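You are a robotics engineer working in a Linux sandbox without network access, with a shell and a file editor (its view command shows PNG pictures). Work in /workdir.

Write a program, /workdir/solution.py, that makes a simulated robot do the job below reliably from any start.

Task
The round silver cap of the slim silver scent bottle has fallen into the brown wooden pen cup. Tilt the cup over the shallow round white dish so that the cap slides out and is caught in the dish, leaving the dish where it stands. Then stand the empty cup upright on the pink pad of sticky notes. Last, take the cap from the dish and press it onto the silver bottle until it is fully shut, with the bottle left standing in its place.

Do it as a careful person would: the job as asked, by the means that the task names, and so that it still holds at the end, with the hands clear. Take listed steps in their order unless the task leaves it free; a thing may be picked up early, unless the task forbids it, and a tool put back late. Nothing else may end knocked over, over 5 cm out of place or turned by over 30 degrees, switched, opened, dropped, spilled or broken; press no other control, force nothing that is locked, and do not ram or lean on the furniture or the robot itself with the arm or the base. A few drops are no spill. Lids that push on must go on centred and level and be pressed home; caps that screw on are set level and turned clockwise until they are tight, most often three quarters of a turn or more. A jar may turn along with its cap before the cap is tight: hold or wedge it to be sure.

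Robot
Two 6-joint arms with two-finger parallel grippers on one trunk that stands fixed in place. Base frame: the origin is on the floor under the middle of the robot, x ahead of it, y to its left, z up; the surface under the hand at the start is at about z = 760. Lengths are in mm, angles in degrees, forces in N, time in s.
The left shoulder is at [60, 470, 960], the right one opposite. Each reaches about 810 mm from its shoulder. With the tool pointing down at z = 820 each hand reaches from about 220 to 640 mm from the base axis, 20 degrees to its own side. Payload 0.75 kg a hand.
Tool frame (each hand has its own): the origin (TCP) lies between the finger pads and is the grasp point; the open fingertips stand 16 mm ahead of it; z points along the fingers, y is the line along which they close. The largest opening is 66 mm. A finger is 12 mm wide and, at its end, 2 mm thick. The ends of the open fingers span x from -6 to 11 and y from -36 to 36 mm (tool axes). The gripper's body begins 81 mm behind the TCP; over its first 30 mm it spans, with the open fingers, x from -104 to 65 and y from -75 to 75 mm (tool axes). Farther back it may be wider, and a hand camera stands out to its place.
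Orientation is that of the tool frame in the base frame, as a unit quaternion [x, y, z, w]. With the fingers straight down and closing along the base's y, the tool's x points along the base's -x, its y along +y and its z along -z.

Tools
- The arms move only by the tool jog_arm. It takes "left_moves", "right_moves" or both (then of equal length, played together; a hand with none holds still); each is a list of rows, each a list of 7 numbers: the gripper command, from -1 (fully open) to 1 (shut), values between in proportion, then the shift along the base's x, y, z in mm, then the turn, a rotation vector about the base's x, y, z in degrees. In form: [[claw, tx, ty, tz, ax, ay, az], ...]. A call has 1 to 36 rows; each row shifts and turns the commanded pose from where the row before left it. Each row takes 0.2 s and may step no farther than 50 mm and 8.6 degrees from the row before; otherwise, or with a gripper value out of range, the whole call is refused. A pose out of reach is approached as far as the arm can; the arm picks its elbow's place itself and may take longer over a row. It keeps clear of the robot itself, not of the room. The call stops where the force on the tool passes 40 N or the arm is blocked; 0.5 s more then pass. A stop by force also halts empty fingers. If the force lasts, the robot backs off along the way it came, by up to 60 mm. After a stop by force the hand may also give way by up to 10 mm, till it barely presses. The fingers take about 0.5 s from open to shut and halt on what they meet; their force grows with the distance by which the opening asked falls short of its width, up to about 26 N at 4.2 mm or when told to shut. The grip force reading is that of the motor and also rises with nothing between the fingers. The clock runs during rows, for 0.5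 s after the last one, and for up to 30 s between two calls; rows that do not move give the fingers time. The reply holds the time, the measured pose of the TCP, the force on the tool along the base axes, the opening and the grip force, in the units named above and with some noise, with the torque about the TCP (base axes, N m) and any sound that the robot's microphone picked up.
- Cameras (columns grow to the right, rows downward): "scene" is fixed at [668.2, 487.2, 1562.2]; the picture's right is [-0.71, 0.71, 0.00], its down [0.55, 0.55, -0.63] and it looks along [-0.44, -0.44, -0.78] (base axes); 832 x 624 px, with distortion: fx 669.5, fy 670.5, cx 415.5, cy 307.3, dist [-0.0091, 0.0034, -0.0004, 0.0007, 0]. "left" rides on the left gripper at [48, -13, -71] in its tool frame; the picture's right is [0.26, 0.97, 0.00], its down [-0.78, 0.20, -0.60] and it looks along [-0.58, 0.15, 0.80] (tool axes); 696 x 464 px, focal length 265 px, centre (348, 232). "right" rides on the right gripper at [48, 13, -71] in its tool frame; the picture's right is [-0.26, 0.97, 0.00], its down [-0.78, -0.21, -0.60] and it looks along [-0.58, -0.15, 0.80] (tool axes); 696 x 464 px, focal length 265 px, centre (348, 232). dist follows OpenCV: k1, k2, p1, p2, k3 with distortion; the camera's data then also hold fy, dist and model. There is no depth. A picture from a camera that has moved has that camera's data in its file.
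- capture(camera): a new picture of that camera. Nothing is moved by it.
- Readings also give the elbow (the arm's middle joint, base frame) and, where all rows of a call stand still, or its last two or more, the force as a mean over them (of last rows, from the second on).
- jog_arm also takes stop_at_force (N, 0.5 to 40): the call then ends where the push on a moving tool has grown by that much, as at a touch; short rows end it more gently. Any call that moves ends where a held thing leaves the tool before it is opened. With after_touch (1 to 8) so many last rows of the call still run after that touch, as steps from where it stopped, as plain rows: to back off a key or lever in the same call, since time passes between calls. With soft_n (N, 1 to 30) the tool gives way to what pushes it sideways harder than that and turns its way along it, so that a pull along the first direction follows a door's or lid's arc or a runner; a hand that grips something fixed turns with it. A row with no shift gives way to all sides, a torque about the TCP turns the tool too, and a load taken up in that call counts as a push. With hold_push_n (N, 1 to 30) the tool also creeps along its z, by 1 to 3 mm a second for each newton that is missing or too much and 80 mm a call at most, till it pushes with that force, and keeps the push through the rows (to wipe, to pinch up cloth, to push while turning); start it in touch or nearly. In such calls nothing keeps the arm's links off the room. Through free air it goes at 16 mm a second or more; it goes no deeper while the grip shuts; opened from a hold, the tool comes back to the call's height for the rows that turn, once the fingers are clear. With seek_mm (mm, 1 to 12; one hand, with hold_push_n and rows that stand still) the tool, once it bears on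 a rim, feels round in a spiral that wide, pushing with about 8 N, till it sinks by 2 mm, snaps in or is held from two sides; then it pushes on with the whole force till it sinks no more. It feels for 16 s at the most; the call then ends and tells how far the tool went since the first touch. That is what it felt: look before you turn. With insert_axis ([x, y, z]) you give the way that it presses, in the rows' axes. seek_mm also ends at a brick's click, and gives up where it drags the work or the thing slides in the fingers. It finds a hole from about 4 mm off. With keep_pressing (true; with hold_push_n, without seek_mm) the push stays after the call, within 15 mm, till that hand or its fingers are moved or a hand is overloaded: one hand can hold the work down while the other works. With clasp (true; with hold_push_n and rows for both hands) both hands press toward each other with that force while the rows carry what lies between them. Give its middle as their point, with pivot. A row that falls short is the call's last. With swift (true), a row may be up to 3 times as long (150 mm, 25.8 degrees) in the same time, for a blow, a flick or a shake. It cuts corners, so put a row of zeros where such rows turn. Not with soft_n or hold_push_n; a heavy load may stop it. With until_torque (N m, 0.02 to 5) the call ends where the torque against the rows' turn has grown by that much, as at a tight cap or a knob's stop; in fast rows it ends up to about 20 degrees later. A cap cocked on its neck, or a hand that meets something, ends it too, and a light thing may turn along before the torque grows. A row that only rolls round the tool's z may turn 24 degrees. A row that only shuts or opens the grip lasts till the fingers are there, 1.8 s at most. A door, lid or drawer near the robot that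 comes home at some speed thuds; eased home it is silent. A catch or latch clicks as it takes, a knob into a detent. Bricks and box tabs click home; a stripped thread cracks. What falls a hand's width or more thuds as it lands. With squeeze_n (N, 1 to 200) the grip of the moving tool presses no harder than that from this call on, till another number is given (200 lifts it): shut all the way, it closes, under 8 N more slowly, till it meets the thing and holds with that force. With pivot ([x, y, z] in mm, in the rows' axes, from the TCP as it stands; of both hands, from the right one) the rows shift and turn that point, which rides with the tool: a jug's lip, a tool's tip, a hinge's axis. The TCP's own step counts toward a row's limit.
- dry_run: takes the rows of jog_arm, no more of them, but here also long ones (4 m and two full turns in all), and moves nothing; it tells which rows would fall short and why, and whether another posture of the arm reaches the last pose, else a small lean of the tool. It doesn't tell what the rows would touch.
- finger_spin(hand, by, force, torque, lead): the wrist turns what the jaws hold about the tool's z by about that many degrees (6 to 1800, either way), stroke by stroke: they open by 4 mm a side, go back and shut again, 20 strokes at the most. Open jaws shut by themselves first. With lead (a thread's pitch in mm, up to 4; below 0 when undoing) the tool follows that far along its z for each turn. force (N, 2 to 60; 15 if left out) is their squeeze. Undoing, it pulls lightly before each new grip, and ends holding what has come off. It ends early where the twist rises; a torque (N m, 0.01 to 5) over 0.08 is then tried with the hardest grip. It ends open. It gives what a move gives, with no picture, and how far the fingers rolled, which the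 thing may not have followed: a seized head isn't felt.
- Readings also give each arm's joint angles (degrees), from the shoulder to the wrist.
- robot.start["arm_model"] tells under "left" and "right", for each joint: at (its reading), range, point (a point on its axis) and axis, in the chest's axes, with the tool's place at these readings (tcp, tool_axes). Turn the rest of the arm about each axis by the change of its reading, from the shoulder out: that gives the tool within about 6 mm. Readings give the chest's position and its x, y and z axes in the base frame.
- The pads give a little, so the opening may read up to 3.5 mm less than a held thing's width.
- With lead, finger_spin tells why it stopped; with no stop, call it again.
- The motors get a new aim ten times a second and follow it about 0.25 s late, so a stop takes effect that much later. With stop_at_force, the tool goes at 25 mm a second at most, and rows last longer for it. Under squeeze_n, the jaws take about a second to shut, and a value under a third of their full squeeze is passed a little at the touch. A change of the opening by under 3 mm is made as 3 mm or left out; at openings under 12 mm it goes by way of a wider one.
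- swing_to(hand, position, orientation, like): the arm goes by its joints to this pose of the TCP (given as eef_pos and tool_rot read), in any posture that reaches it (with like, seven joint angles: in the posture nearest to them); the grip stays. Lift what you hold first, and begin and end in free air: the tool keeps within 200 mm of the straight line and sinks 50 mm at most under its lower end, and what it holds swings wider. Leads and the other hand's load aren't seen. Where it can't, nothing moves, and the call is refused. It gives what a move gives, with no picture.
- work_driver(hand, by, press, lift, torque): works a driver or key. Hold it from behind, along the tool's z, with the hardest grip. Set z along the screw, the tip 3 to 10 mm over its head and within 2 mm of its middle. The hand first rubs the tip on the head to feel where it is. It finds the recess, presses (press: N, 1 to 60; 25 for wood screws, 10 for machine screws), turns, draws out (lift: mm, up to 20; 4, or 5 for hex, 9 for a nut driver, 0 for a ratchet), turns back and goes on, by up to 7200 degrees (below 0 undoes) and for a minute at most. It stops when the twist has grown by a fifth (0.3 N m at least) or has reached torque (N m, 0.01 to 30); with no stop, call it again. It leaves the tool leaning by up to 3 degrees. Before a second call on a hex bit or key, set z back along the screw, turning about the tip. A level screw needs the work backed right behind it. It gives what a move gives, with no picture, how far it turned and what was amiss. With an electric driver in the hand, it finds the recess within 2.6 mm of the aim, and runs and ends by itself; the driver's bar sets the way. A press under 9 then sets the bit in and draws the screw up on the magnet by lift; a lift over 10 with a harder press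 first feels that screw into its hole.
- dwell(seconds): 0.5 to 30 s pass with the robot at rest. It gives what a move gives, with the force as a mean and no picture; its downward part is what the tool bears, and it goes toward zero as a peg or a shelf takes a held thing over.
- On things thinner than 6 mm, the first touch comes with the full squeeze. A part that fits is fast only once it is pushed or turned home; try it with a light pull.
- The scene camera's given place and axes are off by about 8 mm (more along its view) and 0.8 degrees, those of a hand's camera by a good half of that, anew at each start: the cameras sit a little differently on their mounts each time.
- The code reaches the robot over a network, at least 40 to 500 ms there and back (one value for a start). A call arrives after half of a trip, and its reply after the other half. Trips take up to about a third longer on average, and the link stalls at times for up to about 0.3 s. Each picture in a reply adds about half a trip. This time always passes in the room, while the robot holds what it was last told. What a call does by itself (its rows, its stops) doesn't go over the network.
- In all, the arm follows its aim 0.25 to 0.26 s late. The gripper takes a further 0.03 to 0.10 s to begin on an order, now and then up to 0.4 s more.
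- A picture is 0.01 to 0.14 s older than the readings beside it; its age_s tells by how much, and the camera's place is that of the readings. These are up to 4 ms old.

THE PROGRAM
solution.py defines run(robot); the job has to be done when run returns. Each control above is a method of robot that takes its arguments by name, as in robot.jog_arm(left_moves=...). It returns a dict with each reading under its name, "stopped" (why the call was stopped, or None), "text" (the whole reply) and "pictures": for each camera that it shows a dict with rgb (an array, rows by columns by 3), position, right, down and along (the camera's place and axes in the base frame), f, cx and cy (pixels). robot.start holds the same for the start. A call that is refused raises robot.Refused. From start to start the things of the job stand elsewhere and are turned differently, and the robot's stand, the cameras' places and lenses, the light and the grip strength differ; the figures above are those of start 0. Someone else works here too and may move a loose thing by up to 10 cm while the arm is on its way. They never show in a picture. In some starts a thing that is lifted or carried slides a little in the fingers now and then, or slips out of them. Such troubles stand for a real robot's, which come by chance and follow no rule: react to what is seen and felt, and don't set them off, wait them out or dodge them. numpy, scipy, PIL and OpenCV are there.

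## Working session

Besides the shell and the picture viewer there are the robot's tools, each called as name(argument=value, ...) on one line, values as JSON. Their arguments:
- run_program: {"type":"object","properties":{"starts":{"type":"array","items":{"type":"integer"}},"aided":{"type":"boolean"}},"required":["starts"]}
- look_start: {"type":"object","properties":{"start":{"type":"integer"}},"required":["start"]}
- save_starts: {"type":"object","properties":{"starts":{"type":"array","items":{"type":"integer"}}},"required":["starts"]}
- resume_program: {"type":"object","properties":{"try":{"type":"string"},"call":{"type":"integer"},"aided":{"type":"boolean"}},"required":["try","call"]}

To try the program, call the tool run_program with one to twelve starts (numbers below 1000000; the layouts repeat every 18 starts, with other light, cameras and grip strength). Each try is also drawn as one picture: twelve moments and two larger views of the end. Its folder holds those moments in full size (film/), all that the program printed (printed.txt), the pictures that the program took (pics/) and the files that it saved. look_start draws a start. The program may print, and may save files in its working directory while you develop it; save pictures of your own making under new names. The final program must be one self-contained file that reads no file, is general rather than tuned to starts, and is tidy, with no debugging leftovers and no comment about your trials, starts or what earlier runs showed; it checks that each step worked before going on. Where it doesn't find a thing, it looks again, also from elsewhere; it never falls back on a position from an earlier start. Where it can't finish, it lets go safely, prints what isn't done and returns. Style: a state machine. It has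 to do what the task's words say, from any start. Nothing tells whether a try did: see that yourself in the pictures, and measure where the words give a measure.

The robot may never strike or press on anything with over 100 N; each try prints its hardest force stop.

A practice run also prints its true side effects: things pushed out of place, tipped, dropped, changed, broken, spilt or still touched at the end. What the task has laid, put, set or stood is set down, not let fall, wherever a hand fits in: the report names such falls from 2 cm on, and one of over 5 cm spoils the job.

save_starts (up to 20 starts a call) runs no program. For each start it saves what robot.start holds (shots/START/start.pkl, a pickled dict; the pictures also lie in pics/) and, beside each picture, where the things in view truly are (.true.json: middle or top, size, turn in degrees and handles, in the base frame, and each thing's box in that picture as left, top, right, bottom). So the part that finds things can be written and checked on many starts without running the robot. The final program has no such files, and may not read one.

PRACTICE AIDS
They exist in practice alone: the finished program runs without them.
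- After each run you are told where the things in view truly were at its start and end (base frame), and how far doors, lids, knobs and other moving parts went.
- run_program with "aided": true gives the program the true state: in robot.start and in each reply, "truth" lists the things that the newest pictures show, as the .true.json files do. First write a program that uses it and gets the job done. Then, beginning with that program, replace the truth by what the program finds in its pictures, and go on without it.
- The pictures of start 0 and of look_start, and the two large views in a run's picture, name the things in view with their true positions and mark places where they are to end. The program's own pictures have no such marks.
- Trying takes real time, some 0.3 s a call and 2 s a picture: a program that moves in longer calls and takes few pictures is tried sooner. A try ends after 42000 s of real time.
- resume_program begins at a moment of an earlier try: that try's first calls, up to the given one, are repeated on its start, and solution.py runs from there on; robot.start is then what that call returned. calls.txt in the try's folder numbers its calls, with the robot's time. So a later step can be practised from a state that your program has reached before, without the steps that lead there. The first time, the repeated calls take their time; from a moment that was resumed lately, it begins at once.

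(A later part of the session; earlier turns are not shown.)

```bash
cd /workdir; cat src/g_find.py src/c_vision.py
```

```text
# ---------------------------------------------------------------- finding things

GOOD_FIT = {CUP: 0.6, DISH: 0.62, PAD: 0.5, BOTTLE: 0.5, CAP: 0.5, CAPPED: 0.42}
NAMES = {CUP: "cup", DISH: "dish", PAD: "pad", BOTTLE: "bottle", CAP: "cap", CAPPED: "bottle"}
CAP_GLITTER = 0.66


class Sighting:
    """A pose fitted to a picture, how well it fits, and how much of the outline was in sight."""

    def __init__(self, view, shape, frame):
        self.frame = frame
        self.fit, self.share = view.agreement(shape, frame)
        self.merit = self.fit * math.sqrt(self.share)


def standing(frame):
    """The same place and turn, upright on the table."""
    axes = align(frame[:3, 2], UP) @ frame[:3, :3]
    return pose((*frame[:2, 3], TABLE), axes)


def settled(cup):
    """How the cup comes to rest on the table: on its foot, or on its side."""
    if cup[2, 2] > 0.5:
        return standing(cup)
    return pose((*cup[:2, 3], TABLE + 24), aim(heading_of(cup[:3, 2]), LYING_LEAN - 90, 30))


def colour_fits(view, shape, frame):
    """Whether the thing has its own colour, judged against the table round about."""
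    inner = view.region(carry(frame, shape.middle + (shape.hull - shape.middle) * 0.75)) * view.free
    if not inner.any():
        return False
    red, green, blue = (np.median(view.image[inner > 0], 0) + 2) / view.white
    if shape is CUP:
        return red > 1.3 * green and green < 0.55
    if shape is PAD:
        return red > 1.14 * green and blue > 1.05 * green and green > 0.2
    return 0.88 < red / green < 1.2 and 0.88 < blue / green < 1.05 and green > (0.55 if shape is DISH else 0.3)


def turns_of(shape, step=15):
    return [about_z(angle) for angle in range(0, 360 // shape.sides, step)] if isinstance(shape, Prism) else [np.eye(3)]


def search(view, shape, near=None, middle_height=None, turns=None):
    """Sightings of a thing anywhere on the near part of the table, or round a place; best first."""
    level = TABLE + (middle_height or shape.middle[2])
    spacing = 56 if view.fixed else 36
    rows, columns = view.free.shape
    seeds = []
    for pixel in itertools.product(range(spacing // 2, columns, spacing), range(spacing // 2, rows, spacing)):
        place = view.at_height(np.array(pixel), level)
        margin = spacing * min(size(place - view.eye), 1200 if view.fixed else 400) / view.focal[0]
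        if on_work_area(place, margin) and (near is None or size(place[:2] - near[:2]) < 140 + margin):
            seeds += [pose(place - axes @ shape.middle, axes) for axes in turns or turns_of(shape)]
    found = []
    for seed in sweep(view, shape, seeds, spacing // 2 + 3, 200, 1.0):
        middle = carry(seed, shape.middle)
        seed = shifted(seed, view.at_height(view.pixels(middle), level) - middle)
        known = any(size(seed[:2, 3] - sighting.frame[:2, 3]) < 12 for sighting in found)
        if not known and on_work_area(seed[:3, 3]) and colour_fits(view, shape, seed):
            prior = Prior(seed, [12, 12, 3], 0.7) if view.fixed and not turns else Prior(seed, [15, 15, 8], 2.5)
            found.append(Sighting(view, shape, refine([view], shape, seed, prior, (4, 3, 2, 1.5))))
            if len(found) == 12:
                break
    return sorted(found, key=lambda sighting: -sighting.merit)


def on_work_area(place, margin=0.0):
    return 215 - margin < place[0] < 740 + margin and -400 - margin < place[1] < 700 + margin


def track(view, shape, guess, place, tilt, pivot=None, kind=Sighting):
    """The best sighting near a guess that may be off by about place mm and tilt degrees."""
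    if place > 8:
        shifts = [shift for shift in block((-36, 36), (-36, 36), (0, 0), 12) if size(shift) <= 2 * place]
        best = max((track(view, shape, shifted(guess, shift), 6, tilt, pivot, kind) for shift in shifts),
                   key=lambda each: each.merit - 0.002 * size((each.frame - guess)[:3, 3] * [1, 1, 2]))
        return max(best, track(view, shape, best.frame, 4, 2, pivot, kind), key=lambda each: each.merit)
    prior = Prior(guess, place, tilt, pivot)
    middle = prior.centre(shape, guess)
    distance = size(middle - view.eye)
    reach = int(np.clip(2 * place * view.focal[0] / distance, 6, 90))
    depths = np.linspace(-1.5 * place, 1.5 * place, 1 + 2 * int(1.5 * place / (0.03 * distance) + 0.5))
    seeds = [shifted(guess, unit(middle - view.eye) * (depth - depths.mean())) for depth in depths]
    if shape is CUP:
        seeds += [seed @ pose(axes=about_z(angle)) for seed in seeds for angle in (-15, 15)]
    sightings = [kind(view, shape, refine([view], shape, seed, prior))
                 for seed in [guess, *sweep(view, shape, seeds, reach, 4)]]
    return max(sightings, key=lambda each: each.merit - 0.01 * size(prior.misfit(shape, each.frame)) ** 2)


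def could_be_held(shape, frame):
    """Whether a pose in the tool's frame lies between the fingertips, and clear of the palm and the camera."""
    points = carry(inverse(frame), [(3, 0, 8), (0, 0, -72), (48, 0, -71)])
    pinch, palm, camera = shape.distance(points)
    highest = 80 if frame[2, 2] < 0 else 57
    return pinch < 4 and points[0, 2] < highest and min(palm, camera) > 0 and abs(carry(frame, UP * 25)[1]) < 7


def cup_cover(view, frame):
    """The brown that the cup's silhouette takes in, less what is not brown; near 1 at best."""
    return float((view.wood * view.region(carry(frame, CUP.hull), 4)).sum())


class HeldSighting(Sighting):
    """A sighting between the fingers. The cup's colour counts as well as its edges;
    for the cap, the length of the edges that are in sight counts."""

    def __init__(self, view, shape, frame):
        super().__init__(view, shape, frame)
        if shape is CUP:
            cover = cup_cover(view, frame)
            self.merit, self.sure = self.fit * self.share ** 0.1 + 2 * cover, self.fit > 0.5 and self.fit + cover > 1.35
        else:
            in_sight = self.share * len(view.outline(shape, frame)[0])
            self.merit, self.sure = self.fit * math.sqrt(in_sight / 200), self.fit > 0.4


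def best_hold(view, shape, tool, seeds):
    """The best sighting between the fingers that the seeds lead to, or None."""
    for _ in range(2):
        found = [HeldSighting(view, shape, refine([view], shape, seed, Prior(seed, 4, 4))) for seed in seeds]
        found = [each for each in found if each.share > 0.15 and could_be_held(shape, inverse(tool) @ each.frame)]
        found.sort(key=lambda each: 0.02 * abs(carry(inverse(tool) @ each.frame, UP * 25)[1]) - each.merit)
        seeds = [each.frame for each in found[:4]]
    return found[0] if found else None


def slid_seeds(view, tool, shape, guesses):
    """The likeliest poses of a held thing that has slid and turned a little."""
    pinch = carry(tool, [3, 0, 6])
    seeds = [shifted(turned(guess, turn(tool[:3, 1] * angle), pinch), unit(pinch - view.eye) * depth)
             for guess in guesses for angle in range(-42, 43, 7) for depth in range(-12, 13, 4)]
    return [seed for seed in sweep(view, shape, seeds, 55, 200) if could_be_held(shape, inverse(tool) @ seed)][:30]


def swung_cup_seeds(view, tool):
    """The likeliest of all the poses that the cup can have between the fingers."""
    holds = [inverse(pose(np.array([offset, 0, height]) - aim(0, pitch) @ [3, 0, 6], aim(0, pitch)))
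             for pitch in range(-60, 150, 5) for height in range(8, 80, 6) for offset in range(-20, 21, 5)]
    seeds = sorted((tool @ hold for hold in holds if could_be_held(CUP, hold)), key=lambda seed: -cup_cover(view, seed))
    return [refine([view], CUP, seed, Prior(seed, 4, 4), (24, 16, 12, 8)) for seed in seeds[:30]]


def follow_load(arm, view):
    """Measures anew how the held thing sits in the fingers, between which it may have slid and turned."""
    shape, tool, guess = arm.load.shape, arm.tool, arm.held
    if arm.opening < shape.radius:
        raise Setback(f"the {NAMES[shape]} has slipped out of the fingers")
    seen, others = HeldSighting(view, shape, track(view, shape, guess, 2, 3).frame), []
    if seen.fit < arm.load.fit - 0.06:
        guesses = [guess]
        if shape is CAP and seen.fit < GOOD_FIT[CAP]:
            guesses.append(turned(guess, turn(tool[:3, 1] * 180), carry(guess, CAP.middle)))
        others.append(best_hold(view, shape, tool, slid_seeds(view, tool, shape, guesses)))
    if shape is CUP:
        whole = view.with_nothing_hidden()
        others.append(best_hold(whole, CUP, tool, swung_cup_seeds(whole, tool)))
    other = best_of(others)
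    if other and other.merit > seen.merit + 0.03:
        seen = other
    note("load", seen, difference(arm.load.frame, inverse(tool) @ seen.frame), arm.opening)
    if seen.sure and could_be_held(shape, inverse(tool) @ seen.frame):
        arm.load = Load(shape, inverse(tool) @ seen.frame, seen.fit)
    elif shape is CUP:
        raise Setback("the cup is not made out in the fingers")


def resting(frame, dish):
    """The cap raised or lowered until it touches the dish, or the table that the dish stands on."""
    points = carry(inverse(dish) @ frame, CAP.hull)
    radii = np.hypot(points[:, 0], points[:, 1])
    return shifted(frame, UP * (np.where(radii < DISH.radius, DISH.surface(radii), 0) - points[:, 2]).max())


def at_rest(frame, dish):
    """The nearest pose in which the cap stays put: on its side with both ends borne,
    or on one end, leaning inwards if it stands on the dish's slope."""
    middle, axis = carry(frame, CAP.middle), frame[:3, 2]
    inward = (dish[:3, 3] - middle) * [1, 1, 0]
    if abs(axis[2]) > 0.8:
        most = np.interp(size(inward), [8, 18, DISH.radius, DISH.radius + 1], [0, 0.4, 0.4, 0])
        rest = axis[2] * (UP + unit(inward) * np.clip(axis @ unit(inward) / axis[2], 0, most))
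    else:
        level = unit(axis * [1, 1, 0])
        radii = np.array([size(level * end - inward) for end in (-17, 17)])
        foot, top = np.where(radii < DISH.radius, DISH.surface(radii + 2), 0)
        rest = level * 34 + UP * (top - foot)
    return resting(turned(frame, align(axis, rest), middle), dish)


def reversed_cap(frame):
    return turned(frame, turn(frame[:3, 0] * 180), carry(frame, CAP.middle))


def glitter_spot(view, dish, near, within):
    """The place round near where most of a cap-sized patch glitters, and that share of the patch."""
    level = dish[2, 3] + 21
    steps = np.arange(-within, within + 1, 2.0)
    places = np.array([(near[0] + x, near[1] + y, level) for x in steps for y in steps if math.hypot(x, y) <= within])
    places = places[view.depths(places) > 40]
    places = places[view.shows(view.pixels(places))]
    if not len(places):
        return near, 0.0
    scale = view.focal[0] / view.depths(places).mean()
    columns, rows = view.pixels(places).round().astype(int).T
    core, wide = (cv2.GaussianBlur(view.glitter * view.free, (0, 0), width * scale)[rows, columns] for width in (5, 10))
    best = np.argmax(core + wide)
    return places[best], float(core[best])


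def cap_cover(view, frame):
    """The glitter that the cap's silhouette takes in, less the smooth ground; near 1 at best.
    Its flat foot does not glitter, and is not expected to."""
    rings = carry(frame, CAP.hull).reshape(len(CAP.profile), -1, 3)
    inside = np.max([view.region(np.vstack(pair)) for pair in zip(rings, rings[1:])], 0) * view.free > 0
    gains = 2 * view.glitter[inside] - 1
    if carry(inverse(frame), view.eye)[2] < 0:
        gains = np.where(view.region(rings[0])[inside], np.maximum(gains, 0.4), gains)
    return float(gains.sum() * (view.depths(rings[3]).mean() / view.focal[0]) ** 2 / 760)


class GlitteringSighting(Sighting):
    """A sighting of the cap against smooth ground, where the glitter counts as well as the edges."""

    def __init__(self, view, shape, frame):
        super().__init__(view, shape, frame)
        self.merit += cap_cover(view, frame)


def search_cap(view, dish, spot):
    """The best sighting of the cap at a spot, among the ways in which it can rest there."""
    reach = int(9 * view.focal[0] / view.depths(spot))

    def lowered(frame, depth=0.0):
        middle, rest = carry(frame, CAP.middle), at_rest(frame, dish)
        place = view.at_height(view.pixels(middle), carry(rest, CAP.middle)[2] + depth)
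        return pose(place - rest[:3, :3] @ CAP.middle, rest[:3, :3])

    def fitted(seed):
        seen = GlitteringSighting(view, CAP, refine([view], CAP, seed, Prior(seed, [6, 6, 3], 7)))
        unrest = angle_between(seen.frame[:3, 2], at_rest(seen.frame, dish)[:3, 2])
        seen.merit -= 0.015 * max(0.0, unrest - 10) + 0.07 * (abs(seen.frame[2, 2]) > 0.8)
        return seen

    lies = [aim(heading, 0) for heading in range(0, 360, 10)]
    lies += [aim(heading_of(dish[:3, 3] - spot), pitch) for pitch in (-90, -73, 90, 107)]
    seeds = [lowered(pose(spot - axes @ CAP.middle, axes), depth) for axes in lies for depth in (-4, 0, 4)]
    seeds = sorted(sweep(view, CAP, seeds, reach, 200, 1.2),
                   key=lambda seed: -view.agreement(CAP, seed)[0] - cap_cover(view, seed))[:20]
    seeds += [lowered(reversed_cap(seed)) for seed in seeds[:8]]
    found = sorted(map(fitted, seeds), key=lambda each: -each.merit)
    return best_of(found + [fitted(lowered(each.frame, depth)) for each in found[:3] for depth in (-5, 0, 5)])


# ---------------------------------------------------------------- fitting shapes to pictures

class View:
    """A picture, the pose of its camera, and the pixels that nothing known hides."""

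    def __init__(self, picture, camera=None):
        if camera is None:
            axes = np.c_[picture["right"], picture["down"], picture["along"]]
            camera = pose(picture["position"], Rotation.from_matrix(axes).as_matrix())
        self.camera = camera
        self.focal = np.array([picture["f"], picture.get("fy", picture["f"])])
        self.centre = np.array([picture["cx"], picture["cy"]]) - 0.5
        self.distortion = picture.get("dist")
        self.fixed = self.distortion is not None
        self.image = cv2.GaussianBlur(np.asarray(picture["rgb"], np.float32), (0, 0), 0.8)
        self.inside = np.pad(np.ones(np.subtract(self.image.shape[:2], 6), np.uint8), 3)
        self.free = self.inside.copy()
        dx, dy = (cv2.Sobel(self.image, cv2.CV_32F, *order) / 8 for order in ((1, 0), (0, 1)))
        self.tensor = np.dstack([(dx * dx - dy * dy).sum(2), 2 * (dx * dy).sum(2), (dx * dx + dy * dy).sum(2)])
        self.grain = 3 * float(np.percentile(self.tensor[..., 2], 35)) + 2.0
        self.fields = {}

    def white(self):
        """The colour of the table, which fills most of the strip in front of the robot."""
        strip = block((280, 520), (-250, 450), (TABLE, TABLE))
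        pixels = self.pixels(strip[self.depths(strip) > 40])
        columns, rows = pixels[self.shows(pixels)].round().astype(int).T
        return np.median(self.image[rows, columns] if len(rows) > 20 else self.image.reshape(-1, 3), 0) + 2

    def glitter(self):
        """Near 1 where the picture has fine detail, as on polished metal, and near 0 where it is smooth."""
        detail = np.log(self.image + 12)
        detail -= cv2.GaussianBlur(detail, (0, 0), 2.5)
        energy = sum(cv2.Sobel(detail, cv2.CV_32F, *order) ** 2 for order in ((1, 0), (0, 1))).sum(2)
        return cv2.GaussianBlur(energy / (energy + 20 * np.percentile(energy[self.free > 0], 25)), (0, 0), 1.0)

    def wood(self):
        """Every fourth pixel's share of all that is brown; below 0 where it is plainly not brown."""
        red, rest = self.image[::4, ::4, 0], self.image[::4, ::4, 1:].max(2)
        brown = np.clip((red - 1.35 * rest) / (0.1 * (red + rest) + 3), -1, 1)
        return brown / (np.maximum(brown, 0).sum() + 1)

    @property
    def eye(self):
        return self.camera[:3, 3]

    def depths(self, points):
        return (points - self.eye) @ self.camera[:3, 2]

    def pixels(self, points):
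        local = (np.asarray(points, float) - self.eye) @ self.camera[:3, :3]
        flat = local[..., :2] / np.maximum(local[..., 2:], 2.0)
        if self.distortion is not None:
            k1, k2, p1, p2, k3 = self.distortion
            x, y = np.clip(flat[..., 0], -2, 2), np.clip(flat[..., 1], -2, 2)
            r2 = x * x + y * y
            gain = 1 + r2 * (k1 + r2 * (k2 + r2 * k3))
            flat = np.stack([x * gain + 2 * p1 * x * y + p2 * (r2 + 2 * x * x),
                             y * gain + p1 * (r2 + 2 * y * y) + 2 * p2 * x * y], -1)
        return self.centre + self.focal * flat

    def ray(self, pixel):
        return unit(self.camera[:3, :3] @ np.r_[(pixel - self.centre) / self.focal, 1])

    def at_height(self, pixel, height):
        ray = self.ray(pixel)
        return self.eye + ray * (height - self.eye[2]) / min(ray[2], -1e-3)

    def region(self, points, stride=1):
        """The pixels within the convex hull of the points."""
        mask = np.zeros(self.free[::stride, ::stride].shape, np.uint8)
        corners = (np.clip(self.pixels(points), -8000, 8000) / stride).round().astype(np.int32)
        return cv2.fillConvexPoly(mask, cv2.convexHull(corners), 1)

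    def hide(self, points, margin=3):
        self.free[cv2.dilate(self.region(points), np.ones((2 * margin + 1,) * 2, np.uint8)) > 0] = 0
        self.fields = {}

    def with_nothing_hidden(self):
        view = copy.copy(self)
        view.free, view.fields = self.inside, {}
        return view

    def shows(self, pixels):
        rows, columns = self.free.shape
        column, row = pixels[:, 0].round().clip(0, columns - 1), pixels[:, 1].round().clip(0, rows - 1)
        return self.free[row.astype(int), column.astype(int)] > 0

    def field(self, blur):
        """Edge directions as doubled angles, near unit length on clear edges of any contrast."""
        if blur not in self.fields:
            energy = cv2.GaussianBlur(self.tensor[..., 2], (0, 0), 2.0)
            field = self.tensor[..., :2] / (0.5 * (self.tensor[..., 2] + energy) + self.grain)[..., None]
            field *= self.free[..., None]
            self.fields[blur] = cv2.GaussianBlur(field, (0, 0), blur) if blur else field
        return self.fields[blur]

    def outline(self, shape, frame):
        """The shape's edge points, their pixels, and their normals in the picture."""
        points, tangents = shape.outline(carry(inverse(frame), self.eye))
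        points, tangents = carry(frame, points), tangents @ frame[:3, :3].T
        ahead = self.depths(points) > 15
        points, tangents = points[ahead], tangents[ahead]
        pixels = self.pixels(points)
        along = self.pixels(points + 0.2 * tangents) - pixels
        along /= np.linalg.norm(along, axis=1)[:, None] + 1e-9
        return points, pixels, np.c_[along[:, 1], -along[:, 0]]

    def nearest_edges(self, pixels, normals, reach):
        """How far along each normal the most likely edge lies, and a weight for it."""
        offsets = np.arange(-reach - 1, reach + 1.01, 0.5)
        lines = pixels[:, None] + normals[:, None] * offsets[None, :, None]
        sideways = np.c_[-normals[:, 1], normals[:, 0]][:, None]
        profile = sum(cv2.remap(self.image, (lines + k * sideways).astype(np.float32), None, cv2.INTER_CUBIC,
                                borderMode=cv2.BORDER_REPLICATE) for k in (-1.3, 0, 1.3)) / 3
        slope = np.linalg.norm(profile[:, 2:] - profile[:, :-2], axis=2)
        before, here, after = slope[:, :-2], slope[:, 1:-1], slope[:, 2:]
        offsets = offsets[2:-2]
        merit = np.sqrt(here) * ((here > before) & (here >= after)) * np.exp(-1.1 * (offsets / reach) ** 2)
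        best = np.arange(len(pixels)), merit.argmax(1)
        a, b, c = before[best], here[best], after[best]
        found = merit[best] > 0
        distance = offsets[best[1]] + found * 0.25 * (a - c) / np.minimum(a - 2 * b + c, -1e-6)
        return distance, found * b * b / (b * b + 4 * self.grain)

    def agreement(self, shape, frame, blur=0):
        """How well the picture's edges follow the outline (about 0 to 1), and the share in sight."""
        _, pixels, normals = self.outline(shape, frame)
        seen = self.shows(pixels)
        if seen.sum() < 12:
            return 0.0, 0.0
        sampled = cv2.remap(self.field(blur), pixels[seen][None].astype(np.float32), None, cv2.INTER_LINEAR)[0]
        return float((sampled * doubled(normals[seen])).sum(1).mean()), float(seen.mean())


def doubled(normals):
    return np.c_[normals[:, 0] ** 2 - normals[:, 1] ** 2, 2 * normals[:, 0] * normals[:, 1]]


def sweep(view, shape, seeds, reach, keep, blur=1.5):
    """Slides each seed's outline over the picture by up to reach pixels; gives the best poses."""
    field = np.pad(view.field(blur), ((2 * reach,) * 2, (2 * reach,) * 2, (0, 0)))
    width = 2 * reach + 1
    peaks = []
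    for seed in seeds:
        _, pixels, normals = view.outline(shape, seed)
        corners = pixels.round().astype(int) + reach
        inside = ((corners >= 0) & (corners + width <= field.shape[1::-1])).all(1)
        if inside.sum() < 12:
            continue
        stride = 1 + inside.sum() // 130
        corners, weights = corners[inside][::stride], doubled(normals[inside][::stride]).astype(np.float32)
        total = np.zeros((width, width), np.float32)
        for (x, y), weight in zip(corners, weights):
            total += cv2.transform(field[y:y + width, x:x + width], weight[None])
        total *= stride / len(pixels)
        middle = carry(seed, shape.middle)
        for _ in range(2):
            _, score, _, spot = cv2.minMaxLoc(total)
            ray = view.ray(view.pixels(middle) + np.array(spot) - reach)
            peaks.append((score, shifted(seed, view.eye + ray * size(middle - view.eye) - middle)))
            cv2.circle(total, spot, 6, -1.0, -1)
    return [frame for _, frame in sorted(peaks, key=lambda peak: -peak[0])[:keep]]


class Prior:
    """Where a shape is expected, with the spreads of its place and of its lean. The place is that of
    the pivot, a point in the shape's frame, or else that of its middle."""

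    def __init__(self, frame, place, tilt, pivot=None):
        self.frame, self.pivot = frame, pivot
        self.weights = np.diag(1 / np.r_[np.broadcast_to(place, 3), np.broadcast_to(tilt, 3)])

    def centre(self, shape, frame):
        return carry(frame, shape.middle if self.pivot is None else self.pivot)

    def misfit(self, shape, frame):
        """The weighted departure of a pose; a turn about the shape's own axis does not count."""
        lean = turn_vector(align(self.frame[:3, 2], frame[:3, 2]))
        return self.weights @ np.r_[self.centre(shape, frame) - self.centre(shape, self.frame), lean]


def refine(views, shape, frame, prior, reaches=(5, 4, 3, 2, 2, 1.5)):
    """Moves a pose until the shape's outline lies on the edges of all views."""
    for reach in reaches:
        middle = prior.centre(shape, frame)
        rows, gaps, weights = [np.zeros((0, 6))], [[]], [[]]
        for view in views:
            points, pixels, normals = view.outline(shape, frame)
            seen = view.shows(pixels)
            if seen.sum() < 8:
                continue
            points, pixels, normals = points[seen], pixels[seen], normals[seen]
            gap, weight = view.nearest_edges(pixels, normals, reach)
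            slope = np.stack([((view.pixels(points + step) - pixels) * normals).sum(1) * 10
                              for step in np.eye(3) / 10], 1)
            rows.append(np.c_[slope, np.radians(np.cross(points - middle, slope))])
            gaps.append(gap)
            weights.append(weight)
        rows, gaps, weights = np.vstack(rows), np.concatenate(gaps), np.concatenate(weights)
        spin = np.r_[0, 0, 0, frame[:3, 2]]
        springs = prior.weights @ (np.eye(6) - np.outer(spin, spin))
        pull = springs.T @ prior.misfit(shape, frame)
        stiffness = springs.T @ springs + np.outer(spin, spin) * (0.03 if isinstance(shape, Prism) else 100)
        step = np.zeros(6)
        for scale in (1.0, 0.5, 0.3, 0.25):
            trust = weights / (1 + ((gaps - rows @ step) / (scale * reach)) ** 2) / (0.5 * reach) ** 2
            step = np.linalg.solve(rows.T @ (rows * trust[:, None]) + stiffness, rows.T @ (trust * gaps) - pull)
        frame = shifted(turned(frame, turn(step[3:]), middle), step[:3])
    return frame
```

```bash
cd /workdir; ls runs | tail -12; cat dev/h.py; cat dev/sm.py; cat dev/t51.py dev/t57.py; cat dev/ed.py
```

```text
043_start21
043_start26
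043_start29
043_start35
044_start15
044_start20
044_start21
044_start33
044_start35
044_start41
044_start44
044_start53
"""Harness: runs the Job with logging; truth is only printed, never used."""
import sys; sys.path.insert(0,'/workdir/dev')
from lib import *
import traceback
N=dict(cup='wooden pen cup',dish='trinket dish',pad='sticky notes',bottle='silver scent bottle',cap='silver bottle cap')
SHOW=dict(down='cup pad cap',cup='cup',load='*',pad='pad cup',stood='cup pad',moved='cup dish pad bottle cap',cap='cap',dish='dish',tilt='cup cap dish',glitter='cap dish',bottle='rel',cross='rel',hooked='rel',level='rel',capped='rel',push='rel',lift='rel')
def fmt(w):
    if isinstance(w,S.Sighting): return f'<{w.fit:.2f}/{w.share:.2f} {w.frame[:3,3].round(1)} h{heading_of(w.frame[:3,2]):.0f} t{angle_between(w.frame[:3,2],UP):.0f}>'
    if isinstance(w,S.Move): return f"{w.arm.name} {w.path[-1].round()} spare {w.spare:.0f} pitch {90-angle_between(w.end[:3,2],-UP):.0f} "+' '.join(f'{k}={getattr(w,k):.0f}' for k in('heading','lean','rest','opening') if hasattr(w,k))
    if isinstance(w,tuple): return ' '.join(map(fmt,w))
    if isinstance(w,(float,np.floating)): return f'{w:.2f}'
    if isinstance(w,np.ndarray): return str(w.round(1))
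    return str(w)
def start(robot,Job=None,first=None,peek=True):
    so=sys.stdout; dbg=open('dbg.txt','w',buffering=1); spy=Spy(robot); job=(Job or S.Job)(spy); trail=[]; aided='truth' in robot.start; k=[0]
    def tell(keys):
        T=spy.truth; out=[]
        for key in keys.split():
            if key=='*': key=S.NAMES[job.arm.load.shape]
            if key=='rel' and N['cap'] in T and N['bottle'] in T: c,b=T[N['cap']],T[N['bottle']]; out.append(f"{np.array(c['centre'])-b['centre']+[0,0,40]} t{c['tilt']} b{b['tilt']}")
            elif N.get(key) in T: out.append(f"{key} {T[N[key]]['centre']} t{T[N[key]].get('tilt')}")
        return ' '.join(out)
    def note(what,*w):
        if what=='state': spy.tag=w[0]; print('--',w[0],spy.calls,job.rig.readings['time'],file=dbg); return
        if what=='trail': trail.append('%.1f,%.1f,%.1f(%.0f)'%(*w[0],w[1],w[2])); return
        if what=='hooked': print('   ',*trail[-12:],file=dbg); trail.clear()
        if aided and peek:
            if what=='tilt' and w[0] in(90,130,153): job.rig.picture('scene')
            elif what=='tilt': return
            if what in('push','lift'):
                k[0]+=1
                if k[0]%4==0: job.arm.look()
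        print(spy.calls,what,*map(fmt,w),'|',tell(SHOW.get(what,'')),file=dbg)
    class Tee:
        def write(s,t):
            dbg.write(t)
            if t.startswith(('Setback','Giving','Not')): so.write(t[:110]+' ')
            if t.startswith('Done'): so.write('+')
        def flush(s): pass
    S.note=note; sys.stdout=Tee()
    if first: job.begin=types.MethodType(first,job)
    try: job.run()
    except Exception: traceback.print_exc(file=dbg); print(traceback.format_exc()[-300:],file=so)
    finally: sys.stdout=so
def run(robot):
    import experiments
    start(robot,experiments.BY_START.get(int(os.getcwd().split('start')[-1])) if 'start' in os.getcwd() else None)
"""Condensed view of dbg.txt: sm.py RUN_START ..."""
import re,sys,glob
for a in sys.argv[1:]:
    r,_,s=a.partition('_')
    for d in sorted(glob.glob(f'/workdir/runs/{int(r):03d}_start{s or "*"}')):
        out=[d.split('/')[-1]+':']; fits=[]
        def flush():
            if fits: out.append('('+' '.join(f'{k}{min(v for kk,v in fits if kk==k):.2f}' for k in dict.fromkeys(k for k,_ in fits))+')'); fits.clear()
        for ln in open(d+'/dbg.txt'):
            if m:=re.match(r'-- (\w+) (\d+)',ln):
                flush()
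                if m[1] in('take_cap','lay_cap','hook_cap','press_cap','recover','search_table','put_cup_back','pour','take_cup','stand_cup','find_cap','post_watcher'): out.append(f'{m[1].upper()}@{m[2]}')
            elif m:=re.match(r'\d+ plan (\w)\w+ \[(.*?)\] spare (\S+) pitch (\S+)',ln): flush(); out.append(f"[{m[1]} e{m[2].split()[2]} s{m[3]} p{m[4]}]")
            elif 'plan None' in ln: out.append('[NONE]')
            elif m:=re.match(r'\d+ hooked \[(.*?)\] .*\| (.*)',ln): flush(); out.append('hk'+m[1].split()[2]+' '+re.sub(r' +',' ',m[2]))
            elif m:=re.match(r"\d+ moved (\['.*?\])",ln): out.append('MOVED'+m[1])
            elif m:=re.match(r'\d+ glitter (\S+)',ln): out.append('g'+m[1])
            elif m:=re.match(r'\d+ find (\w+) <([\d.]+)',ln):
                if float(m[2])<.65: out.append(f'find-{m[1]}{m[2]}')
            elif m:=re.match(r'\d+ (load|cup|cap|pad|dish|bottle|capped|post|cross|stood) (?:[\d.]+ )?<([-\d.]+)',ln):
                fits.append((m[1],float(m[2])))
                if m[1]=='load' and (n:=re.search(r'> \[(.*?)\] \[(.*?)\]',ln)):
                    v=[abs(float(x)) for x in n[1].split()]; w=[abs(float(x)) for x in n[2].split()]
                    if max(v)>4 or max(w)>5: out.append(f'SLID{max(v):.0f}/{max(w):.0f}@{ln.split()[0]}')
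            elif ln.startswith(('Setback','Giving','Not done','Traceback')): flush(); out.append('!!'+ln.strip()[:70])
            elif m:=re.search(r'\[call (\d+) .*?(heard: \w+|stopped)',ln): out.append(f'<{m[2][-4:]}@{m[1]}>')
        flush(); print(*out); print()
from t31 import *
import h
ims=[]
for a in sys.argv[1:]:
  run,calls=a.split(':'); calls=eval('['+calls+']'); lg=logged(run)
  for l,m in views(run):
    if l['call'] in calls:
        v=hand_view(l,m); items=[]
        for k,fit,p,hd,t in lg.get(l['call'],[]):
            sh=dict(load=CAP if l['read'][l['cam']+'_gripper_width']<40 else CUP,bottle=BOTTLE,capped=CAPPED,cap=CAP).get(k)
            if sh: items.append((sh,pose(p,aim(hd,t-90))))
        ims.append(draw(v,items,None,.86,600,400,f"{run} {l['call']}",gamma=.7))
sheet(ims,3)
from t31 import *
ims=[]
for a in sys.argv[1:]:
  run,calls=a.split(':'); calls=eval('['+calls+']'); lg=logged(run)
  for l,m in views(run):
    if l['call'] in calls:
        v=hand_view(l,m); c=[x for x in l['truth'] or [] if x['name']==NAMES['cup']]
        v.free[:]=1
        ims.append(draw(v,[],None,.65,452,302,f"{run} {l['call']} t{c and c[0]['tilt']} w{l['read'][l['cam']+'_gripper_width']}",gamma=.6))
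sheet(ims,3)
def sub(path,a,b):
    path='/workdir/'+path; s=open(path).read(); assert s.count(a)==1,(path,s.count(a),a); open(path,'w').write(s.replace(a,b))
def between(path,a,b,new):
    path='/workdir/'+path; s=open(path).read(); assert s.count(a)==1,(path,s.count(a),a); i=s.index(a); j=s.index(b,i+len(a)) if b else len(s); open(path,'w').write(s[:i]+new+s[j:])
```

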